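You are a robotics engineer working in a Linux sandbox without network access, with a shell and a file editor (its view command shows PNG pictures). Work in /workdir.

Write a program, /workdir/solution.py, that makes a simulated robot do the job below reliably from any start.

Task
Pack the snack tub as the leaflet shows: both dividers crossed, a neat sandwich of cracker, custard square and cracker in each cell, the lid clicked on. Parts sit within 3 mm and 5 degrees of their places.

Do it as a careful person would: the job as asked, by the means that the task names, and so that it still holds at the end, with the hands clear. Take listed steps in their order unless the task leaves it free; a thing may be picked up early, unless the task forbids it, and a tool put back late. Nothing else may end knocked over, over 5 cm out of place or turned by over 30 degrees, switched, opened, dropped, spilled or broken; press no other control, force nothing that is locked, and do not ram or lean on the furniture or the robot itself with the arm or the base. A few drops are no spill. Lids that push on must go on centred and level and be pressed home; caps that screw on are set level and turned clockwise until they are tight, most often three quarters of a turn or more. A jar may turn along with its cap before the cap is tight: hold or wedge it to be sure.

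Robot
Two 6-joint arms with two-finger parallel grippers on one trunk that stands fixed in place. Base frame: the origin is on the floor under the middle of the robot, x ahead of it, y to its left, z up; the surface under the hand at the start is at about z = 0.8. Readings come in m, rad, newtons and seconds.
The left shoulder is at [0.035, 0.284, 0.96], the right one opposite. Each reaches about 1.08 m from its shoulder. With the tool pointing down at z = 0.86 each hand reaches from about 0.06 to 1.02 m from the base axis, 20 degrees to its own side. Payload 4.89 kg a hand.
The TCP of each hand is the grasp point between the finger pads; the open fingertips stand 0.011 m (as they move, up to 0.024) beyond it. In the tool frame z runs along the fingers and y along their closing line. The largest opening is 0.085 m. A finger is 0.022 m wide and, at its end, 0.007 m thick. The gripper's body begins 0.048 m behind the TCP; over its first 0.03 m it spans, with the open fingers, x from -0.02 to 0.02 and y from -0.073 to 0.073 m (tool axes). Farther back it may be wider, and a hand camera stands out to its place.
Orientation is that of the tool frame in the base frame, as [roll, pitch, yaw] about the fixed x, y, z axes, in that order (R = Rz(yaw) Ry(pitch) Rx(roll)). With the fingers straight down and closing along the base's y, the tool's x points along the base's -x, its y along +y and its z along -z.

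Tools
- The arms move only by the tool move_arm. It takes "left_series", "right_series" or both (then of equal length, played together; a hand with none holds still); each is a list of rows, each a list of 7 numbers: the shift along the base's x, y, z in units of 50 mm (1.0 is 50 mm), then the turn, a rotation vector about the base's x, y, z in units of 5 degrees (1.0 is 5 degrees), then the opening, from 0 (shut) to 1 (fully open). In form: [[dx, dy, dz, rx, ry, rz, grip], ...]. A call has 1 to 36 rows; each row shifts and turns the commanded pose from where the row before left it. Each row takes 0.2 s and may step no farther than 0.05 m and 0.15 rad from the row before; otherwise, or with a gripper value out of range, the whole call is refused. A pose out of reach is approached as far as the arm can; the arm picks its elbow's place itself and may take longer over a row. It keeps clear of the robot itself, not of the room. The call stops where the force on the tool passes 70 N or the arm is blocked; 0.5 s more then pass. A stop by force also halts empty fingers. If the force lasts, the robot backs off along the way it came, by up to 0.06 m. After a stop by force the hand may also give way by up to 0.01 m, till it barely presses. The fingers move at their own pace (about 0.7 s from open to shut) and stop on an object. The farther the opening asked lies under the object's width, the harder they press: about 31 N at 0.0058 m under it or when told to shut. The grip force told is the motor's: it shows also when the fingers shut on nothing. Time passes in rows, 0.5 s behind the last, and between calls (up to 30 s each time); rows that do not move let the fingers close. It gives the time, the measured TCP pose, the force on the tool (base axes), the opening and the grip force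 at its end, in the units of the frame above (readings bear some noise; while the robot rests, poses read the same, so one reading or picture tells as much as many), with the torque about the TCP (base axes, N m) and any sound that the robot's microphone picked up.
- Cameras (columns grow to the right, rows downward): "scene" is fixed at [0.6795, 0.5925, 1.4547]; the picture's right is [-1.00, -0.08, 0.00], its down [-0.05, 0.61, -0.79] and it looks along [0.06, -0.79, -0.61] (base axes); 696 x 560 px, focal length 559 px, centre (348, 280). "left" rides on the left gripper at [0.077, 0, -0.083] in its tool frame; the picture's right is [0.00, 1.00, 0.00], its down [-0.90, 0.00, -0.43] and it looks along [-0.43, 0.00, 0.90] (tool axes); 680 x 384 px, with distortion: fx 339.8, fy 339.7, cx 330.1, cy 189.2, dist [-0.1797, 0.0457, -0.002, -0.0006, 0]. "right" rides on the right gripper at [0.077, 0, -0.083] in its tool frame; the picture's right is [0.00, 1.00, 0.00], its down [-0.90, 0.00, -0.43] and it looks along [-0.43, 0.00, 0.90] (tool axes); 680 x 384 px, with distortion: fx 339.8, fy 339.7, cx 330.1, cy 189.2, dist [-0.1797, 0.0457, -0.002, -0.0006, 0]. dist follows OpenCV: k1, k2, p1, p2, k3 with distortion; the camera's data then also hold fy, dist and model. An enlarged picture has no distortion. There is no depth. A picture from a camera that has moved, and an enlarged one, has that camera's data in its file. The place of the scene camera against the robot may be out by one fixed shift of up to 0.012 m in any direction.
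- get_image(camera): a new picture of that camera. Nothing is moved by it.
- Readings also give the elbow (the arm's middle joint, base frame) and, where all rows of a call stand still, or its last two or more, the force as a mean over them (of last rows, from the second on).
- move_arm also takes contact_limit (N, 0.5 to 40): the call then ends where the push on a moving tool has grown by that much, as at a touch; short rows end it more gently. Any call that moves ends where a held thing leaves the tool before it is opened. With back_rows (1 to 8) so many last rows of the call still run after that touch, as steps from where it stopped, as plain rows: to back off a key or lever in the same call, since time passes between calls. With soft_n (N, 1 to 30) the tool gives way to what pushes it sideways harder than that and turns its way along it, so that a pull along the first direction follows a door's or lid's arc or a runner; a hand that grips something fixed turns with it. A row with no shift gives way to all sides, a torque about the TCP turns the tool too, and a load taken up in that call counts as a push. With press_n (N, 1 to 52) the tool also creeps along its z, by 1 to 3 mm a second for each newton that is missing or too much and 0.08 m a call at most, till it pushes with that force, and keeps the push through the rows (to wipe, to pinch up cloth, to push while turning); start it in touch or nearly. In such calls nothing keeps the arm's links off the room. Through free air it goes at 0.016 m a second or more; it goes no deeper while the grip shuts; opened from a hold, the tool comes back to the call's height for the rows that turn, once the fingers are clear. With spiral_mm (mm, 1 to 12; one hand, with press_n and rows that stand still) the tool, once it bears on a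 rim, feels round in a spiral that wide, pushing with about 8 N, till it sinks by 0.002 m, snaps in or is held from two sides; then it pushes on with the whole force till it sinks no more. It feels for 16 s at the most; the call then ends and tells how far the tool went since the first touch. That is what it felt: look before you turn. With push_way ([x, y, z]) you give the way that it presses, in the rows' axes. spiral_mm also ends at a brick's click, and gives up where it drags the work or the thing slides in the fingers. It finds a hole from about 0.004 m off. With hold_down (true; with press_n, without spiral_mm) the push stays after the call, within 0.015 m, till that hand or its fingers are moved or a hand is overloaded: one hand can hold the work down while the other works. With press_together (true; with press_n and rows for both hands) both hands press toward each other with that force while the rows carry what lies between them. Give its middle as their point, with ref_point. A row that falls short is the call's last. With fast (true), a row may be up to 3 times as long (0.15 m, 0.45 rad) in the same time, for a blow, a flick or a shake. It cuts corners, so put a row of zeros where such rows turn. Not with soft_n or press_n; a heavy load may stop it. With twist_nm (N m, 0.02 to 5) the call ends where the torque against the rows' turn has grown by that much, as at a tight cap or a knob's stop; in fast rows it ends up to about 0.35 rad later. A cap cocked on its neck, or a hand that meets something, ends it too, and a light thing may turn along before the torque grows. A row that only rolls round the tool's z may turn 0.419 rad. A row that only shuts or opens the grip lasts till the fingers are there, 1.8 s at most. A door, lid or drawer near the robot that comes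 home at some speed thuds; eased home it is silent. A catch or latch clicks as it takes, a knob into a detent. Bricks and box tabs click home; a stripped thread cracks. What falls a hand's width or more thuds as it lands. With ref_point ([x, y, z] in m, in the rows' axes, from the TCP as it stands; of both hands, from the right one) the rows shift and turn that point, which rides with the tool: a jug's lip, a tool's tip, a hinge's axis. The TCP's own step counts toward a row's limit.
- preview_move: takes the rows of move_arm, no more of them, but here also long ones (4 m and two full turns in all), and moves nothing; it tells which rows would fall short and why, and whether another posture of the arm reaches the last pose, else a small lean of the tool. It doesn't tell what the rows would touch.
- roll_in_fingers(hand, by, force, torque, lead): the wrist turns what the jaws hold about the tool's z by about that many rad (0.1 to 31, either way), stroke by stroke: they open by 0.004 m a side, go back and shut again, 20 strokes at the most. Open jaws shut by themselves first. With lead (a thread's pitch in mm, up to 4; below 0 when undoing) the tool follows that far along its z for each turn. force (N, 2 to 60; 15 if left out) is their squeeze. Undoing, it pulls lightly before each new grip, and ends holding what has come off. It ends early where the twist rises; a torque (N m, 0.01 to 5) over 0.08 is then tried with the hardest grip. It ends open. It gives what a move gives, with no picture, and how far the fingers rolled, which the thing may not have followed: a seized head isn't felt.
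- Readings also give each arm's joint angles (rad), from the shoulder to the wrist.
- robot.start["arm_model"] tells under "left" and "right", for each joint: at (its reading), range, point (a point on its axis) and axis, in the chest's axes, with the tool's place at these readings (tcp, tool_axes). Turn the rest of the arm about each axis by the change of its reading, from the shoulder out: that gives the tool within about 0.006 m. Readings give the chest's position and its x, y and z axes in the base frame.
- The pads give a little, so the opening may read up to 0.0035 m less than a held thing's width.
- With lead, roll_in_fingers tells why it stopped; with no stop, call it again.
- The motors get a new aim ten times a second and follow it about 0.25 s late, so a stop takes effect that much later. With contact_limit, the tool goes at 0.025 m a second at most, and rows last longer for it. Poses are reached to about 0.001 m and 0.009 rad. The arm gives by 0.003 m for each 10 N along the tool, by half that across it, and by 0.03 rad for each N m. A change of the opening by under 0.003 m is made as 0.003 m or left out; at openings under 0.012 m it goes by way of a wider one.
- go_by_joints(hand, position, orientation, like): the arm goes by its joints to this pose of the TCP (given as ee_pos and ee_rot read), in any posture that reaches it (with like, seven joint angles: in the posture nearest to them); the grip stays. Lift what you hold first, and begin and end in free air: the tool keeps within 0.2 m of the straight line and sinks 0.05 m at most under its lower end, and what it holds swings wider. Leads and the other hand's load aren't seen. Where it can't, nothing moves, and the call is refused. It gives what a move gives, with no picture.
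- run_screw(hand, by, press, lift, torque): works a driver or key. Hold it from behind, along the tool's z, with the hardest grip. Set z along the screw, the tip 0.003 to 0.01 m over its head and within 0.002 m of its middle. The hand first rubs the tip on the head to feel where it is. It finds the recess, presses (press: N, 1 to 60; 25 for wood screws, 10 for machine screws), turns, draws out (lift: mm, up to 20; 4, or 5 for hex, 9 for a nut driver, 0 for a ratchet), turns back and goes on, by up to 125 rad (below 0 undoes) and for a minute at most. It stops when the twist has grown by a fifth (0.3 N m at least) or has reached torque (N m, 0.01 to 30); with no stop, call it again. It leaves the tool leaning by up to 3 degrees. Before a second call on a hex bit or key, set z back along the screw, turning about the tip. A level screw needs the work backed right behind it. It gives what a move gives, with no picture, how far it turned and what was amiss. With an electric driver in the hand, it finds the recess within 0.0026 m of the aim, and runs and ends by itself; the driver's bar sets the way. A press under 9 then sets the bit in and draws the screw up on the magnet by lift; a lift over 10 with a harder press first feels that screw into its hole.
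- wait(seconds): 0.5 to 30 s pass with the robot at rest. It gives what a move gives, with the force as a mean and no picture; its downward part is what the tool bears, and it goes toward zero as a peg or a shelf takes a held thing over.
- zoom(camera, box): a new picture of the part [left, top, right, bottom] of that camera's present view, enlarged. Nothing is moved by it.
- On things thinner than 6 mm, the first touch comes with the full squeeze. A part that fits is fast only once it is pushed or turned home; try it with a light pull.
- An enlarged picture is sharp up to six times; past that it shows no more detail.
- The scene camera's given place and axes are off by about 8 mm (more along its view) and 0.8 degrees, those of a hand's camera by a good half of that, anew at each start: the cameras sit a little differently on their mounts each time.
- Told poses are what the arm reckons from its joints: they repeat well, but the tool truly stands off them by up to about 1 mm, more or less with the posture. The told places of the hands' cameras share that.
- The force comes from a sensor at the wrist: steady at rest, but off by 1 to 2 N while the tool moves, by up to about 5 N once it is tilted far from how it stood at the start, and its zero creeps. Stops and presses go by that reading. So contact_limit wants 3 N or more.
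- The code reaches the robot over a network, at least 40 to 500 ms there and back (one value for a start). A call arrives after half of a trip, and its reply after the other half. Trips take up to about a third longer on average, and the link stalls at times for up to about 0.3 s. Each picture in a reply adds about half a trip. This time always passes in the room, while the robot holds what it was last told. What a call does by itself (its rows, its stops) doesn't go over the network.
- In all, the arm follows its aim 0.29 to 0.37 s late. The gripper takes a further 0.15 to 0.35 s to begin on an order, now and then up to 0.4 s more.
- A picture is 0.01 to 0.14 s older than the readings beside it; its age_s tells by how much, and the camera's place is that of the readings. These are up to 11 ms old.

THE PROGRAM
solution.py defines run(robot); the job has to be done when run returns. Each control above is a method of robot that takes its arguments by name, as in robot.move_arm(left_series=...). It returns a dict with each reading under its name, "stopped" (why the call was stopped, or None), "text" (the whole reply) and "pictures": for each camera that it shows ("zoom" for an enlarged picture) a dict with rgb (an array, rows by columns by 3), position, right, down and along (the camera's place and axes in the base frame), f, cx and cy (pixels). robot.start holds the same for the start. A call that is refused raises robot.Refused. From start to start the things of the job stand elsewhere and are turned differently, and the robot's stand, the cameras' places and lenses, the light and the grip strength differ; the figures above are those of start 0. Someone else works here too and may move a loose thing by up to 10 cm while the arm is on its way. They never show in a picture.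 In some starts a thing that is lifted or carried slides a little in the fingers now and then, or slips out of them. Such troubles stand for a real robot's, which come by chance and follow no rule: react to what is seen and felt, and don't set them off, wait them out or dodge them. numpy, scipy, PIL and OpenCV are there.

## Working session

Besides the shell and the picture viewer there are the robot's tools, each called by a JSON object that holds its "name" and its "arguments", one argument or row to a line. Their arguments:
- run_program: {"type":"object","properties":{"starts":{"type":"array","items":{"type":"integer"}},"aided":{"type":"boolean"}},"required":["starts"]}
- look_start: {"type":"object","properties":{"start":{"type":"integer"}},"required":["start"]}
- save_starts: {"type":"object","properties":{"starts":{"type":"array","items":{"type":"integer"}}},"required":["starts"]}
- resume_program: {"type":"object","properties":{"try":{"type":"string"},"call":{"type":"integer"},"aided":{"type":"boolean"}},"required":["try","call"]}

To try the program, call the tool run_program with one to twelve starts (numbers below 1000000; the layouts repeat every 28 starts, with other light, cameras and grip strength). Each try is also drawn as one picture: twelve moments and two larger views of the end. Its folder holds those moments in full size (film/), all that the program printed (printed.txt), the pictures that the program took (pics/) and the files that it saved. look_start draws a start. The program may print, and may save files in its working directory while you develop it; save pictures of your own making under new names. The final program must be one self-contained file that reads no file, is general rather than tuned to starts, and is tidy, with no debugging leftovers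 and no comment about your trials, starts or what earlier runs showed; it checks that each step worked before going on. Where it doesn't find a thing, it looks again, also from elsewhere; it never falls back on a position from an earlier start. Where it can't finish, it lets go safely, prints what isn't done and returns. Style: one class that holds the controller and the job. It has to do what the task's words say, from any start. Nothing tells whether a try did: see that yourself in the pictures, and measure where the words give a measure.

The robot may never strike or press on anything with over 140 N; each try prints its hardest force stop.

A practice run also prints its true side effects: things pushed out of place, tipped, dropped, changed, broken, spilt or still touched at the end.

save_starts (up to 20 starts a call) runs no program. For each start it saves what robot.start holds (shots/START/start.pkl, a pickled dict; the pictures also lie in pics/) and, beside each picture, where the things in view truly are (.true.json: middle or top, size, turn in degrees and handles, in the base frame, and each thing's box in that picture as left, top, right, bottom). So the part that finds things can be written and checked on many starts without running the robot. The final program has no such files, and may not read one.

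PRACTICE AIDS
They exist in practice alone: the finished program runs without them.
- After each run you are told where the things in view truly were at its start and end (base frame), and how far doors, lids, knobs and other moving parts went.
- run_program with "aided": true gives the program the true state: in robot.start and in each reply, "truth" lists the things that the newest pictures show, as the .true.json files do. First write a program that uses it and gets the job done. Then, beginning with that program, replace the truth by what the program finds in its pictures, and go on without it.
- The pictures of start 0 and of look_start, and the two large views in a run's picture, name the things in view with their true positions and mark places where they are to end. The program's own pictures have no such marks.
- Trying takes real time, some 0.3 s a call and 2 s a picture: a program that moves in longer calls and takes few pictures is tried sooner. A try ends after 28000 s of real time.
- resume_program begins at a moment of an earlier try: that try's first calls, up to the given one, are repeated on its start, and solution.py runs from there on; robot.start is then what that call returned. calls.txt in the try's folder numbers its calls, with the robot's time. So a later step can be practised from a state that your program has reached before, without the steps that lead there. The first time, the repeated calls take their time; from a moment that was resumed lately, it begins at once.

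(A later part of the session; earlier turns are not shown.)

```bash
cd /workdir; cat src/a_geometry.py src/b_views.py
```

```text
"""Packs a snack tub: crossed dividers, four cracker sandwiches and the lid."""
from contextlib import suppress
from types import SimpleNamespace

import cv2
import numpy as np
from scipy.optimize import least_squares
from scipy.spatial.transform import Rotation

UP = np.array([0.0, 0.0, 1.0])
FINGERS_DOWN = np.diag([-1.0, 1.0, -1.0])
MAX_OPENING = 0.085
TABLE_Z = 0.8
RESOLUTION = np.array([0.001] * 3 + [np.radians(0.5)] * 3)


# ---------------------------------------------------------------- poses

def pose_of(position, rotation=None):
    pose = np.eye(4)
    pose[:3, 3] = position
    if rotation is not None:
        pose[:3, :3] = rotation
    return pose


def turn(axis, degrees):
    return Rotation.from_euler(axis, degrees, degrees=True).as_matrix()


def flat_pose(x, y, z, yaw):
    return pose_of([x, y, z], turn("z", yaw))


def small_move(twist):
    """The pose made of a shift and a rotation vector."""
    return pose_of(twist[:3], Rotation.from_rotvec(twist[3:]).as_matrix())


def twist_between(start, goal):
    """The shift and the rotation vector, in base axes, that lead from one pose to the other."""
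    return np.concatenate([(goal - start)[:3, 3], Rotation.from_matrix(goal[:3, :3] @ start[:3, :3].T).as_rotvec()])


def twisted(pose, twist):
    return pose_of(pose[:3, 3] + twist[:3], small_move(twist)[:3, :3] @ pose[:3, :3])


def shifted(pose, shift):
    moved = pose.copy()
    moved[:3, 3] += shift
    return moved


def apply(pose, points):
    return np.asarray(points) @ pose[:3, :3].T + pose[:3, 3]


def inverse(pose):
    return pose_of(-pose[:3, :3].T @ pose[:3, 3], pose[:3, :3].T)


def yaw_of(pose):
    return np.degrees(np.arctan2(pose[1, 0], pose[0, 0]))


def tilt_of(pose):
    return np.degrees(np.arccos(np.clip(abs(pose[2, 2]), 0.0, 1.0)))


def wrap(angle, period=360.0):
    return (angle + period / 2) % period - period / 2


def gap(a, b):
    """Distance of two poses in the table's plane."""
    return np.linalg.norm(a[:2, 3] - b[:2, 3])


def tool_rotation(yaw, lean=0.0, roll=0.0):
    """Fingers down; at yaw 0 they close along y and a lean points them ahead."""
    return turn("z", yaw) @ FINGERS_DOWN @ turn("y", -lean) @ turn("x", roll)


def tool_yaw(pose):
    return np.degrees(np.arctan2(-pose[0, 1], pose[1, 1]))


def tip_length(opening):
    """How far the fingertips stand beyond the TCP: they swing on a parallel linkage."""
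    return np.sqrt(0.0575 ** 2 - (opening / 2 - 0.0055) ** 2) - 0.033


def box_corners(low, high):
    return np.array([[x, y, z] for x in (low[0], high[0]) for y in (low[1], high[1])
                     for z in (low[2], high[2])])


# ---------------------------------------------------------------- pictures

def make_view(picture, correction=np.eye(4), rise=0.0):
    """A picture with its lens and its camera's pose, corrected for the camera's seat."""
    axes = np.column_stack([picture["right"], picture["down"], picture["along"]])
    told = pose_of(np.add(picture["position"], rise * UP), Rotation.from_matrix(axes).as_matrix())
    lens = np.array([[picture["f"], 0, picture["cx"]],
                     [0, picture.get("fy", picture["f"]), picture["cy"]], [0, 0, 1.0]])
    rgb = np.asarray(picture["rgb"], np.float32)
    return SimpleNamespace(rgb=rgb, told=told, pose=told @ correction, lens=lens,
                           dist=np.array(picture.get("dist", np.zeros(5)), float),
                           clear=np.ones(rgb.shape[:2], np.float32), cues={}, screens=[],
                           light=float(np.percentile(rgb[::8, ::8, 1], 65)) + 10)


def project(view, points):
    local = apply(inverse(view.pose), points)
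    depth = np.maximum(local[..., 2], 1e-3)
    x, y = np.clip(local[..., 0] / depth, -4, 4), np.clip(local[..., 1] / depth, -4, 4)
    k1, k2, p1, p2, k3 = view.dist
    r2 = x * x + y * y
    radial = 1 + r2 * (k1 + r2 * (k2 + r2 * k3))
    u = x * radial + 2 * p1 * x * y + p2 * (r2 + 2 * x * x)
    v = y * radial + p1 * (r2 + 2 * y * y) + 2 * p2 * x * y
    return np.stack([u * view.lens[0, 0] + view.lens[0, 2], v * view.lens[1, 1] + view.lens[1, 2]], -1)


def sample(image, pixels):
    """Bilinear samples at an array of rows of pixels; zero outside the picture."""
    pixels = np.asarray(pixels, np.float32)
    return cv2.remap(image, pixels[..., 0], pixels[..., 1], cv2.INTER_LINEAR,
                     borderMode=cv2.BORDER_CONSTANT, borderValue=0)


def is_behind(view, points, boxes):
    """Whether any of the boxes (kind and pose) stands between the camera and each point."""
    behind = np.zeros(points.shape[:-1], bool)
    for kind, pose in boxes:
        eye = apply(inverse(pose), view.pose[:3, 3])
        ways = apply(inverse(pose), points) - eye + 1e-12
        low, high = ((side * (kind.size / 2 + 0.0005) - eye) / ways for side in (-1, 1))
        enters, leaves = np.minimum(low, high).max(-1), np.maximum(low, high).min(-1)
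        behind |= (enters < leaves) & (enters < 0.99) & (leaves > 0)
    return behind


def plane_grid(low, high, step, z):
    """Points of a level plane: rows run along x, columns along y."""
    x, y = np.meshgrid(np.arange(low[0], high[0], step), np.arange(low[1], high[1], step), indexing="ij")
    return np.stack([x, y, np.full_like(x, z)], -1)


def silhouette_mask(view, corners, margin):
    """The pixels that a convex body covers, grown by a margin in pixels."""
    share = np.linspace(0, 1, 5)[:, None, None, None]
    points = (corners[:, None] * share + corners[None] * (1 - share)).reshape(-1, 3)
    points = points[apply(inverse(view.pose), points)[:, 2] > 0.01]
    mask = np.zeros(view.clear.shape, np.uint8)
    if len(points) >= 3:
        hull = cv2.convexHull(np.clip(project(view, points), -3000, 3000).round().astype(np.int32))
        cv2.fillConvexPoly(mask, hull, 1)
        if margin > 0:
            cv2.polylines(mask, [hull], True, 1, 2 * int(margin))
    return mask > 0


def finger_boxes(opening):
    """Boxes (low and high corner, tool frame) that hold one finger and its links."""
    face, tip = opening / 2, tip_length(opening)
    return [((-0.011, face, tip - 0.038), (0.011, face + 0.0075, tip)),
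            ((-0.008, face, tip - 0.038), (0.008, face + 0.0135, tip - 0.008)),
            ((-0.0195, face, tip - 0.080), (0.0195, face + 0.013, tip - 0.040)),
            ((-0.010, face, tip - 0.085), (0.010, face + 0.032, tip - 0.045))]


def hide_fingers(view, tool, opening, margin):
    for low, high in finger_boxes(opening):
        for side in (1, -1):
            corners = apply(tool, box_corners(low, high) * [1, side, 1])
            view.clear[silhouette_mask(view, corners, margin)] = 0
    view.clear[:2] = view.clear[-14:] = view.clear[:, :2] = view.clear[:, -2:] = 0


# ---------------------------------------------------------------- camera seat

def track_texture(views, middle):
    """Rays (camera axes) to the same spots of texture in several views, NaN where unseen."""
    step = 0.0007
    grid = plane_grid(middle[:2] - 0.2, middle[:2] + 0.2, step, middle[2])
    flats, masks = [], []
    for view in views:
        pixels = project(view, grid)
        grey = np.log(sample(view.rgb.mean(2), pixels) + 8)
        detail = cv2.GaussianBlur(grey, (0, 0), 1.0) - cv2.GaussianBlur(grey, (0, 0), 7.0)
        flats.append((128 + 120 * np.tanh(detail * 7)).astype(np.uint8))
        masks.append(cv2.erode((sample(view.clear, pixels) > 0.99).astype(np.uint8), np.ones((25, 25))))
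    spots = cv2.goodFeaturesToTrack(flats[0], 700, 0.02, 8, mask=masks[0], blockSize=7)
    if spots is None:
        return np.zeros((0, len(views), 3))
    rays = np.full((len(spots), len(views), 3), np.nan)
    options = dict(winSize=(21, 21), maxLevel=3, criteria=(3, 40, 0.005))
    for k, view in enumerate(views):
        there, found, _ = cv2.calcOpticalFlowPyrLK(flats[0], flats[k], spots, None, **options)
        back, returned, _ = cv2.calcOpticalFlowPyrLK(flats[k], flats[0], there, None, **options)
        good = (found & returned).ravel().astype(bool) & (np.linalg.norm(back - spots, axis=2).ravel() < 0.4)
        good &= sample(masks[k], there).ravel() > 0
        points = grid[0, 0] + np.column_stack([there[:, 0, 1], there[:, 0, 0], np.zeros(len(there))]) * step
        local = apply(inverse(view.pose), points[good])
        rays[good, k] = local / np.linalg.norm(local, axis=1, keepdims=True)
    return rays[np.isfinite(rays[..., 0]).sum(1) >= 4]


def intersect_rays(poses, rays):
    """The point nearest to each bundle of rays, and how far each ray misses it."""
    seen = np.isfinite(rays[..., :1])
    ways = np.einsum("kij,nkj->nki", poses[:, :3, :3], np.nan_to_num(rays))
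    across = (np.eye(3) - ways[..., None] * ways[..., None, :]) * seen[..., None]
    origins = poses[:, :3, 3]
    points = np.linalg.solve(across.sum(1), np.einsum("nkij,kj->ni", across, origins)[..., None])[..., 0]
    return points, np.einsum("nkij,nkj->nki", across, points[:, None] - origins)


def solve_seat(views, middle):
    """How the camera sits against its told pose, so that all views agree; None if unsure."""
    told = np.array([view.told for view in views])
    twist = np.zeros(6)
    for _ in range(2):
        rays = track_texture(views, middle)
        for limit in (0.0015, 0.0007, None):
            if len(rays) < 25:
                return None
            twist = least_squares(lambda t: intersect_rays(told @ small_move(t), rays)[1].ravel() * 1e3,
                                  twist, loss="soft_l1", f_scale=0.2, x_scale=1e-3).x
            points, misses = intersect_rays(told @ small_move(twist), rays)
            if limit:
                rays = rays[np.linalg.norm(misses, axis=2).max(1) < limit]
        for view in views:
            view.pose = view.told @ small_move(twist)
    return SimpleNamespace(seat=small_move(twist), points=points)
```

```bash
cd /workdir; cat src/c_fit.py
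```

```text
# ---------------------------------------------------------------- parts and their looks

def part(name, size, top=0.0, count=1, corner=0.0, bevel=(0, 0), hue=(0, 0), spread=(1, 1), cue=(0, 0, 0)):
    """A box with rounded corners and edges (bevel: top, foot). top: how far over the table to look
    for it; hue: log(R/G), log(G/B) against the table's colour; cue: weights of R, G, B that
    rise from its surroundings into the part."""
    return SimpleNamespace(name=name, size=np.array(size), top=TABLE_Z + top, count=count, corner=corner,
                           bevel=bevel, hue=np.array(hue), spread=np.array(spread), cue=np.array(cue, np.float32),
                           thin=size[1] < 0.01, period=90.0 if size[0] == size[1] else 180.0)


TUB = part("tub", (0.1966, 0.1466, 0.046), 0.030, 1, 0.009, (0.0008, 0.003),
           (-0.105, -0.25), (0.06, 0.10), (-0.25, -0.75, 1))
LID = part("lid", (0.205, 0.155, 0.012), 0.016, 1, 0.013, (0.004, 0.001),
           (-0.60, 0.17), (0.32, 0.20), (-0.7, 1, -0.3))
CRACKER = part("cracker", (0.0609, 0.0609, 0.0056), 0.0194, 8, 0.005, (0.001, 0.0017),
               (0.09, 0.37), (0.065, 0.16), (0.3, 0.9, -1))
CUSTARD = part("custard square", (0.0569, 0.0569, 0.011), 0.016, 4, 0.004, (0.001, 0.0017),
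               (-0.05, 0.27), (0.045, 0.16), (-0.5, 1.2, -0.6))
WHITE = dict(hue=(-0.07, -0.11), spread=(0.05, 0.06), cue=(-0.3, 0.3, 0.6))
LONG = part("long divider", (0.1896, 0.003, 0.030), 0.038, **WHITE)
SHORT = part("short divider", (0.1394, 0.003, 0.030), 0.038, **WHITE)
BOARD = part("board", (0.170, 0.130, 0.008), 0.008, hue=(-0.70, -0.60), spread=(0.40, 0.25))
STAND = part("divider stand", (0.120, 0.095, 0.018), hue=(0.16, 0.23), spread=(0.08, 0.17))


def on_any_ground(kind):
    """The same part, with any step in colour counting as its edge."""
    return SimpleNamespace(**{**vars(kind), "cue": None})


def hues(rgb):
    logs = np.log(np.maximum(rgb, 0) + 3.0)
    return np.stack([logs[..., 0] - logs[..., 1], logs[..., 1] - logs[..., 2]], -1)


def table_colour(views):
    """The commonest beige in the views, with green as 1: it serves as the white point."""
    pixels = np.concatenate([cv2.blur(v.rgb, (5, 5))[::4, ::4][v.clear[::4, ::4] > 0] for v in views])
    found = hues(pixels[(pixels[:, 1] > 80) & (pixels.max(1) < 240)])
    centre = np.array([0.10, 0.18])
    for width in (0.08, 0.06, 0.04, 0.03, 0.03, 0.03):
        weights = np.exp(-0.5 * (((found - centre) / [0.6 * width, width]) ** 2).sum(1)) + 1e-12
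        centre = weights @ found / weights.sum()
    return np.array([np.exp(centre[0]), 1.0, np.exp(-centre[1])], np.float32)


def likeness(view, kind):
    """How well each pixel's colour matches the part, from 0 to 1."""
    if kind.name not in view.cues:
        smooth = cv2.GaussianBlur(view.rgb, (0, 0), 1.0)
        off = (((hues(smooth) - kind.hue) / kind.spread) ** 2).sum(2)
        dark = 0.6 * view.light if kind.thin else 30
        lit = np.clip((smooth.max(2) - dark) / 20, 0, 1)
        view.cues[kind.name] = (lit / (1 + off ** 3)).astype(np.float32)
    return view.cues[kind.name]


def footprint(kind, pose, margin=0.0):
    """The corners of the part's outline on the table."""
    half = kind.size[:2] / 2 + margin
    return apply(pose, [[half[0] * a, half[1] * b, 0] for a, b in ((1, 1), (-1, 1), (-1, -1), (1, -1))])[:, :2]


def distance_to(kind, pose, points):
    """Signed distance of points from a part's box."""
    beyond = abs(apply(inverse(pose), points)) - kind.size / 2
    return np.linalg.norm(np.maximum(beyond, 0), axis=-1) + np.minimum(beyond.max(-1), 0)


def hide_part(view, kind, pose, margin=3):
    view.clear[silhouette_mask(view, apply(pose, box_corners(-kind.size / 2, kind.size / 2)), margin)] = 0


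def mosaic(views, images, grid):
    """The images laid onto a plane, near views weighing most, and where any of them shows it."""
    total, weights = 0.0, 0.0
    for view, image in zip(views, images):
        pixels, local = project(view, grid), apply(inverse(view.pose), grid)
        weight = sample(view.clear, pixels) * (local[..., 2] > 0.02) / (local ** 2).sum(2) ** 3
        weight *= ~is_behind(view, grid, view.screens)
        total, weights = total + sample(image, pixels) * weight, weights + weight
    return (total / (weights + 1e-9)).astype(np.float32), (weights > 0).astype(np.float32)


def propose(views, kind, top, low, high, least):
    """Level poses, with the part's top at that height, where its colour fills its outline."""
    step = 0.0015 if kind.thin else 0.002 if kind.size[0] < 0.1 else 0.004
    middle, radius = np.add(low, high) / 2, np.linalg.norm(np.subtract(high, low)) / 2 + kind.size[0] / 2
    grid = plane_grid(middle - radius, middle + radius, step, top)
    contents = (CRACKER, CUSTARD) if kind is TUB else ()
    alike, seen = mosaic(views, [likeness(view, kind) + sum(0.5 * likeness(view, food) for food in contents)
                                 for view in views], grid)
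    bright, _ = mosaic(views, [view.rgb @ kind.cue / view.light for view in views], grid)
    layers = np.dstack([alike, seen, bright])
    size, hub = len(grid), (len(grid) - 1) / 2
    length, width = (2 * np.round((kind.size[:2] / step - 1) / 2) + 1).astype(int)
    best, best_yaw = np.zeros(seen.shape, np.float32), np.zeros(seen.shape)

    def total(image, rows, columns):
        return cv2.boxFilter(image, -1, (int(columns), int(rows)), normalize=False, borderType=cv2.BORDER_CONSTANT)

    def share(sums):
        return sums[..., 0] / (sums[..., 1] + 0.5)

    for yaw in np.arange(0.0, kind.period, 1.0 if kind.thin else 5.0):
        warp = cv2.getRotationMatrix2D((hub, hub), -yaw, 1.0)
        turned = cv2.warpAffine(layers, warp, (size, size))
        if kind.thin:
            # The top edge is a bright ridge whose white stops at both ends.
            line = cv2.blur(turned[..., 2], (1, 5))
            ridge = np.clip((line - np.maximum(np.roll(line, 3, 1), np.roll(line, -3, 1))) / 0.05, 0, 1)
            body = total(np.dstack([ridge * turned[..., 0], turned[..., 1]]), length, 1)
            stub, end = total(turned[..., 0] + 0.6 * (1 - turned[..., 1]), 7, 1) / 7, length // 2
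            stops = [np.roll(stub, way * (end - 5), 0) - np.roll(stub, way * (end + 6), 0) for way in (1, -1)]
            score = share(body) * (0.75 + 0.75 * np.minimum(*stops))
            cover = body[..., 1] / length
        else:
            body = total(turned, length, width)
            ring = total(turned, length + 8, width + 8) - body
            score = share(body) - share(ring)
            cover = np.minimum(body[..., 1] / (length * width), ring[..., 1] / (8 * (length + width + 8)))
        score = score * np.clip((cover - 0.4) / 0.35, 0, 1) * (0.7 + 0.3 * cover)
        score = cv2.warpAffine(score.astype(np.float32), warp, (size, size), flags=cv2.WARP_INVERSE_MAP)
        best_yaw[score > best] = yaw
        best = np.maximum(best, score)
    best *= ((grid[..., :2] >= low) & (grid[..., :2] <= high)).all(2)
    found = []
    while best.max() > least and len(found) < kind.count + 3:
        i, j = np.unravel_index(best.argmax(), best.shape)
        pose = flat_pose(*grid[i, j, :2], max(top - kind.size[2] / 2, TABLE_Z + kind.size[2] / 2), best_yaw[i, j])
        found.append((float(best[i, j]), pose))
        best[(abs(apply(inverse(pose), grid)[..., :2]) < np.maximum(0.8 * kind.size[:2], 0.02)).all(2)] = 0
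    return found


# ---------------------------------------------------------------- fitting outlines

def outline(view, kind, pose):
    """Points on the part's contour as the camera sees it: place, direction, outward normal, side."""
    eye = apply(inverse(pose), view.pose[:3, 3])
    rows = []
    for side, (axis, sign) in enumerate(((0, 1), (0, -1), (1, 1), (1, -1))):
        other = 1 - axis
        span = max(kind.size[other] / 2 - kind.corner - 0.002, 0.0)
        faces_eye = bool(sign * eye[axis] > kind.size[axis] / 2)
        if kind.thin and faces_eye and axis == 0:
            continue
        faces_eye &= not kind.thin
        half = kind.size / 2 - kind.bevel[faces_eye]
        level = np.sign(eye[2]) * (-1 if faces_eye else 1)
        count = int(np.clip(2 * span / 0.003, 1, 40))
        for offset in np.linspace(-span, span, count) if count > 1 else [0.0]:
            point, way, out = np.zeros(3), np.zeros(3), np.zeros(3)
            point[axis], point[other], point[2] = sign * half[axis], offset, level * half[2]
            way[other], out[axis], out[2] = 1, sign, level
            rows.append((*point, *way, *out, side, faces_eye, kind.bevel[faces_eye]))
    rows = np.array(rows)
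    points, ways, outs = apply(pose, rows[:, :3]), rows[:, 3:6] @ pose[:3, :3].T, rows[:, 6:9] @ pose[:3, :3].T
    normals = np.cross(points - view.pose[:3, 3], ways)
    normals *= (np.sign((normals * outs).sum(1)) / np.linalg.norm(normals, axis=1))[:, None]
    return SimpleNamespace(points=points + rows[:, 11:] * normals, ways=ways, normals=normals,
                           side=rows[:, 9].astype(int), foot=rows[:, 10] > 0)


def edge_profiles(view, kind, edges, offsets):
    """For each contour point, how steeply the part's cue falls at each outward offset."""
    width = 0.001 if kind.corner else 0.0008
    spots = edges.points[:, None] + offsets[None, :, None] * edges.normals[:, None]
    pixels = [project(view, spots + slide * edges.ways[:, None]) for slide in (-width, 0, width)]
    colours = np.mean([sample(view.rgb, p) for p in pixels], 0)
    clear = np.min([sample(view.clear, p) for p in pixels], 0) > 0.99
    clear &= ~is_behind(view, spots, view.screens)
    step = offsets[1] - offsets[0]
    pixel = step / np.median(np.linalg.norm(np.diff(pixels[1], axis=1), axis=2)).clip(1e-3)
    sigma = max(1.1 * pixel / step, 0.8)
    colours = cv2.GaussianBlur(colours, (2 * int(3 * sigma) + 1, 1), sigma, borderType=cv2.BORDER_REPLICATE)
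    steps = -np.gradient(colours, axis=1) * sigma * 2.5 / view.light
    fall = np.linalg.norm(steps, axis=2) / 2 if kind.cue is None else steps @ kind.cue
    clear = cv2.erode(clear.astype(np.uint8), np.ones((1, 2 * int(2 * sigma) + 1))) > 0
    return fall * clear, clear, pixel


def search_pose(views, kind, pose, shift, swing):
    """Slides and turns the outline over the pictures to where most of it lies on edges."""
    shift = np.array([shift, shift, 0.0] if np.isscalar(shift) else shift)
    step = max(shift.max() / 12, 0.0005)
    lever = np.linalg.norm(kind.size[:2]) / 2
    extent = 1.5 * shift.max() + np.radians(swing) * lever + 0.003
    offsets = np.arange(-extent, extent, step / 2)
    slides = [np.arange(-reach, reach + 1e-9, step) for reach in shift]
    turns = np.radians(np.linspace(-swing, swing, 2 * int(np.radians(swing) * lever / step / 1.5) + 1)) if swing else [0]
    trials = np.stack(np.meshgrid(*slides, turns, indexing="ij"), -1).reshape(-1, 4)
    score = np.zeros(len(trials))
    for view in views:
        edges = outline(view, kind, pose)
        fall, clear, _ = edge_profiles(view, kind, edges, offsets)
        fall = np.tanh(np.maximum(fall, 0) / 0.12) + 0.15 * ~clear
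        sides = np.bincount(edges.side)[edges.side]
        swung = (np.cross(pose[:3, 2], edges.points - pose[:3, 3]) * edges.normals).sum(1)
        rates = np.column_stack([edges.normals @ pose[:3, :3], swung])
        for row, rate, weight in zip(fall, rates, np.sqrt(sides.max() / sides)):
            score += weight * np.interp(trials @ rate, offsets, row)
    best = trials[score.argmax()]
    return pose @ flat_pose(*best[:3], np.degrees(best[3]))


def find_edges(view, kind, pose, window, growth=0.0):
    """The contour points with the offset and the trust of the edge found near each."""
    edges = outline(view, kind, pose)
    edges.points += growth * edges.normals
    offsets = np.arange(-window - 0.003, window + 0.003, 0.0002)
    fall, clear, pixel = edge_profiles(view, kind, edges, offsets)
    window = max(window, 1.5 * pixel)
    index = (fall * np.exp(-0.5 * (offsets / window) ** 2))[:, 1:-1].argmax(1) + 1
    rows = np.arange(len(fall))
    for _ in range(4):
        index = np.clip(index + np.sign(fall[rows, index + 1] - fall[rows, index - 1]).astype(int)
                        * (fall[rows, index] < np.maximum(fall[rows, index + 1], fall[rows, index - 1])),
                        1, len(offsets) - 2)
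    before, peak, after = fall[rows, index - 1], fall[rows, index], fall[rows, index + 1]
    edges.offset = offsets[index] + 0.0001 * (before - after) / np.minimum(before - 2 * peak + after, -1e-9)
    edges.visible = clear[:, abs(offsets) < 0.0008].all(1)
    found = edges.visible & (peak > 0.02) & (peak >= np.maximum(before, after)) & (before * after > 0)
    edges.offset[~found] = 0
    edges.found, edges.pixel, edges.strength = found, pixel, np.tanh(peak / 0.12)
    edges.trust = found * np.clip(peak / 0.08, 0, 1) * np.where(edges.foot, 0.5, 1.0) / max(0.4 * pixel, 0.0002)
    return edges


def freedom(x=1e-6, y=1e-6, z=1e-6, roll=1e-6, pitch=1e-6, yaw=1e-6):
    """How far a pose may be expected to be off along and about the part's own axes."""
    return np.array([x, y, z, roll, pitch, yaw])


LEVEL = freedom(0.02, 0.02, yaw=0.3)
FREE = freedom(0.02, 0.02, 0.01, 0.2, 0.2, 0.3)


def fit_pose(views, kind, pose, spread, shift=0.0, swing=0.0):
    """Fits the part's outline to the pictures. spread is its freedom; shift and swing widen the
    search. The outline may also grow or shrink a little, since light and blur shift all edges alike."""
    prior, growth, spread = pose, 0.0, np.append(spread, 0.0003)
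    if np.any(shift):
        pose = search_pose(views, kind, pose, shift, swing)
    loose = spread[3:5].max() > 0.05 or spread[2] > 0.003
    for window in ((0.003, 0.002) if loose else ()) + (0.0015, 0.001, 0.0007):
        found = [find_edges(view, kind, pose, window, growth) for view in views]
        points, normals, offsets, trust = (np.concatenate([getattr(e, key) for e in found])
                                           for key in ("points", "normals", "offset", "trust"))
        pixel = np.concatenate([np.full(len(e.points), e.pixel) for e in found])
        local, facing = apply(inverse(pose), points), normals @ pose[:3, :3]
        rates = np.column_stack([facing, np.cross(local, facing), np.ones(len(local))])
        drift = inverse(prior) @ pose
        drift = np.concatenate([drift[:3, 3], Rotation.from_matrix(drift[:3, :3]).as_rotvec(), [growth]])
        twist = np.zeros(7)
        for scale in (2.0, 1.0, 0.6, 0.4):
            miss = (offsets - rates @ twist) / np.maximum(scale * window, 0.6 * pixel)
            weights = 0.25 * trust ** 2 / (1 + miss ** 2) ** 2
            normal = rates.T @ (rates * weights[:, None]) + np.diag(spread ** -2.0)
            twist = np.linalg.solve(normal, rates.T @ (weights * offsets) - drift / spread ** 2)
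        pose, growth = pose @ small_move(twist[:6]), growth + twist[6]
    miss = offsets - rates @ twist
    visible, hit, strength = (np.concatenate([getattr(e, key) for e in found]) for key in ("visible", "found", "strength"))
    agree = hit & (abs(miss) < np.maximum(0.0007, pixel))
    return SimpleNamespace(pose=pose, seen=visible.mean(), support=agree.sum() / max(visible.sum(), 1),
                           strength=strength[agree].sum() / max(visible.sum(), 1), growth=growth)


def fit_loose(views, kind, pose, shift=0.0, swing=0.0):
    """Fits a part that may lie aslant; one that is nearly level is taken to be level."""
    fit = fit_pose(views, kind, pose, FREE, shift, swing)
    if tilt_of(fit.pose) > 3.5:
        return fit
    return fit_pose(views, kind, flat_pose(*fit.pose[:3, 3], yaw_of(fit.pose)), freedom(0.02, 0.02, 0.01, yaw=0.3))


def in_sight(view, kind, pose):
    """The share of the part's top that the view shows."""
    spots = apply(pose, plane_grid(-kind.size / 2, kind.size / 2 + 1e-6, kind.size[0] / 6, kind.size[2] / 2))
    return float(np.mean(sample(view.clear, project(view, spots)) * (apply(inverse(view.pose), spots)[..., 2] > 0.02)))


def in_stand(views, pose):
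    """Whether the stand's wood shows on either side of a divider."""
    grid = apply(pose, plane_grid((-0.045, -0.02), (0.045, 0.02), 0.002, -0.005))
    return mosaic(views, [likeness(view, STAND) for view in views], grid)[0].mean() > 0.2


def detect(views, kind, low, high, last=None):
    """Poses of the parts of this kind that the views show in that area, the surest first.
    last: a pose where one was before."""
    proposals = propose(views, kind, kind.top, low, high, 0.1 if kind is TUB else 0.4)
    if kind is LID:
        proposals += propose(views, kind, TABLE_Z + 0.052, low, high, 0.4)
    found = []
    for score, pose in [(0.5, last)] * (last is not None) + proposals:
        showing = [view for view in views if in_sight(view, kind, pose) > 0.4] or views
        if kind.thin:
            fit = fit_pose(showing, kind, pose, LEVEL, 0.012, 2)
            sure = fit.support > 0.3 and in_stand(showing, fit.pose)
        elif kind is TUB:
            fit = fit_pose(showing, kind, pose, LEVEL, *((0.005, 2) if pose is last else (0.04, 8)))
            sure = fit.support > (0.48 if score > 0.55 else 0.58)
        else:
            rough = fit_pose(showing, kind, pose, FREE, 0.008, 6).pose if kind is LID else pose
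            fit = fit_loose(showing, kind, rough, 0.004 * (kind is not LID), 5)
            sure = fit.support > 0.45
        if sure and fit.seen > 0.25:
            found.append((fit.support + score, fit.pose))
    poses = []
    for _, pose in sorted(found, key=lambda item: -item[0]):
        if all(gap(pose, other) > 0.03 for other in poses):
            poses.append(pose)
    return poses


def colour_evidence(view, kind, grid, solids, others):
    """For points in space, how far the view speaks for (+) or against (-) the part being there.
    Other parts of its kind explain their own colour, and solids may hide it."""
    alike = likeness(view, kind).copy()
    for pose in others:
        explained = silhouette_mask(view, apply(pose, box_corners(-kind.size / 2, kind.size / 2)), 3)
        alike[explained] = np.minimum(alike[explained], 0.5)
    points = grid.reshape(len(grid), -1, 3)
    evidence = sample(cv2.GaussianBlur((alike - 0.4) * view.clear, (0, 0), 3), project(view, points))
    return np.where(is_behind(view, points, solids), np.maximum(evidence, 0), evidence).reshape(grid.shape[:-1])


def surface(kind):
    """Points spread over a part's six faces, with the outward area that each stands for."""
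    counts = np.clip(np.round(kind.size / 0.009), 1, 10).astype(int)
    points, areas = [], []
    for axis in range(3):
        for side in (1, -1):
            ticks = [[side / 2] if k == axis else (np.arange(count) + 0.5) / count - 0.5 for k, count in enumerate(counts)]
            face = np.stack(np.meshgrid(*ticks), -1).reshape(-1, 3) * kind.size
            points += list(face)
            areas += [side * np.eye(3)[axis] * kind.size.prod() / kind.size[axis] / len(face)] * len(face)
    return np.array(points), np.array(areas)


def search_fallen(views, kind, spot, solids, others):
    """Finds a part that lies at any slant near a spot: a swarm of poses climbs toward those whose
    silhouettes best cover its colour, and the outline fit picks among them. None if nothing shows."""
    step, reach = (0.0025, 0.11) if kind.size[0] < 0.1 else (0.004, 0.19)
    low = np.array([spot[0] - reach, spot[1] - reach, TABLE_Z - 0.01])
    shape = np.array([2 * reach, 2 * reach, 0.04 + 0.4 * reach]) // step
    grid = low + step * np.moveaxis(np.indices(shape.astype(int)), 0, -1)
    evidence = np.stack([colour_evidence(view, kind, grid, solids, others) for view in views], -1)
    sunk = np.any([distance_to(other, at, grid) < -0.002 for other, at in solids], 0)
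    evidence[sunk] = -0.4
    seeds = np.maximum(evidence.mean(-1), 0).ravel() ** 3
    if not seeds.any():
        return None
    points, areas = surface(kind)
    eyes = np.array([view.pose[:3, 3] for view in views])

    def merit(positions, rotations):
        axes = rotations.as_matrix().transpose(0, 2, 1)
        cells = np.clip(np.round((positions[:, None] + points @ axes - low) / step), 0, shape - 1).astype(int)
        sights = eyes - positions[:, None]
        sights /= np.linalg.norm(sights, axis=2, keepdims=True) ** 3
        return (evidence[tuple(cells.T)].swapaxes(0, 1) * np.maximum(areas @ axes @ sights.transpose(0, 2, 1), 0)).sum((1, 2))

    random = np.random.default_rng(0)
    positions = grid.reshape(-1, 3)[random.choice(len(seeds), 4000, p=seeds / seeds.sum())]
    rotations = Rotation.from_euler("zxz", random.random((4000, 3)) ** [1, 2, 1] * [360, 90, 360], degrees=True)
    best = np.argsort(-merit(positions, rotations))[:60]
    for spread in np.geomspace(0.007, 0.0007, 24):
        parents = np.repeat(best, 20)
        jumps = random.normal(0, spread, (len(parents), 6)) * (np.arange(len(parents)) % 20 > 0)[:, None]
        positions = positions[parents] + jumps[:, :3]
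        rotations = Rotation.from_rotvec(jumps[:, 3:] * 2 / kind.size[0]) * rotations[parents]
        merits = merit(positions, rotations)
        best = merits.reshape(-1, 20).argmax(1) + np.arange(0, len(parents), 20)
        best = best[np.argsort(-merits[best])][:max(len(best) - 3, 8)]
    fits = []
    for position, axes in zip(positions[best], rotations[best].as_matrix()):
        pose = pose_of(position, axes if axes[2, 2] > 0 else axes @ turn("x", 180))
        fits.append(fit_loose(views, kind, fit_pose(views, kind, pose, FREE).pose))
    fits = [fit for fit in fits if fit.seen > 0.2 and all(np.linalg.norm((fit.pose - at)[:3, 3]) > 0.004 for at in others)]
    return max(fits, key=lambda fit: fit.strength, default=None)


def end_offset(view, kind, pose):
    """How far along its x a divider, seen end-on over the blue tub, lies from the pose."""
    way = np.sign(apply(inverse(pose), view.pose[:3, 3])[0])
    offsets = np.arange(-0.020, 0.014, 0.0002)
    spots = [[[way * (kind.size[0] / 2 + offset), aside, -kind.size[2] / 2] for offset in offsets]
             for aside in (-0.007, 0.007, -0.001, 0.0, 0.001)]
    cue = sample(view.rgb, project(view, apply(pose, spots))) @ [0.5, 0.5, -0.8]
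    contrast = cue[2:].max(0) - cue[:2].mean(0)
    body = np.median(contrast[:30])
    if body < 0.06 * view.light:
        return 0.0
    return way * offsets[np.cumsum(np.clip(contrast / body, 0, 1) - 0.5).argmax()]
```

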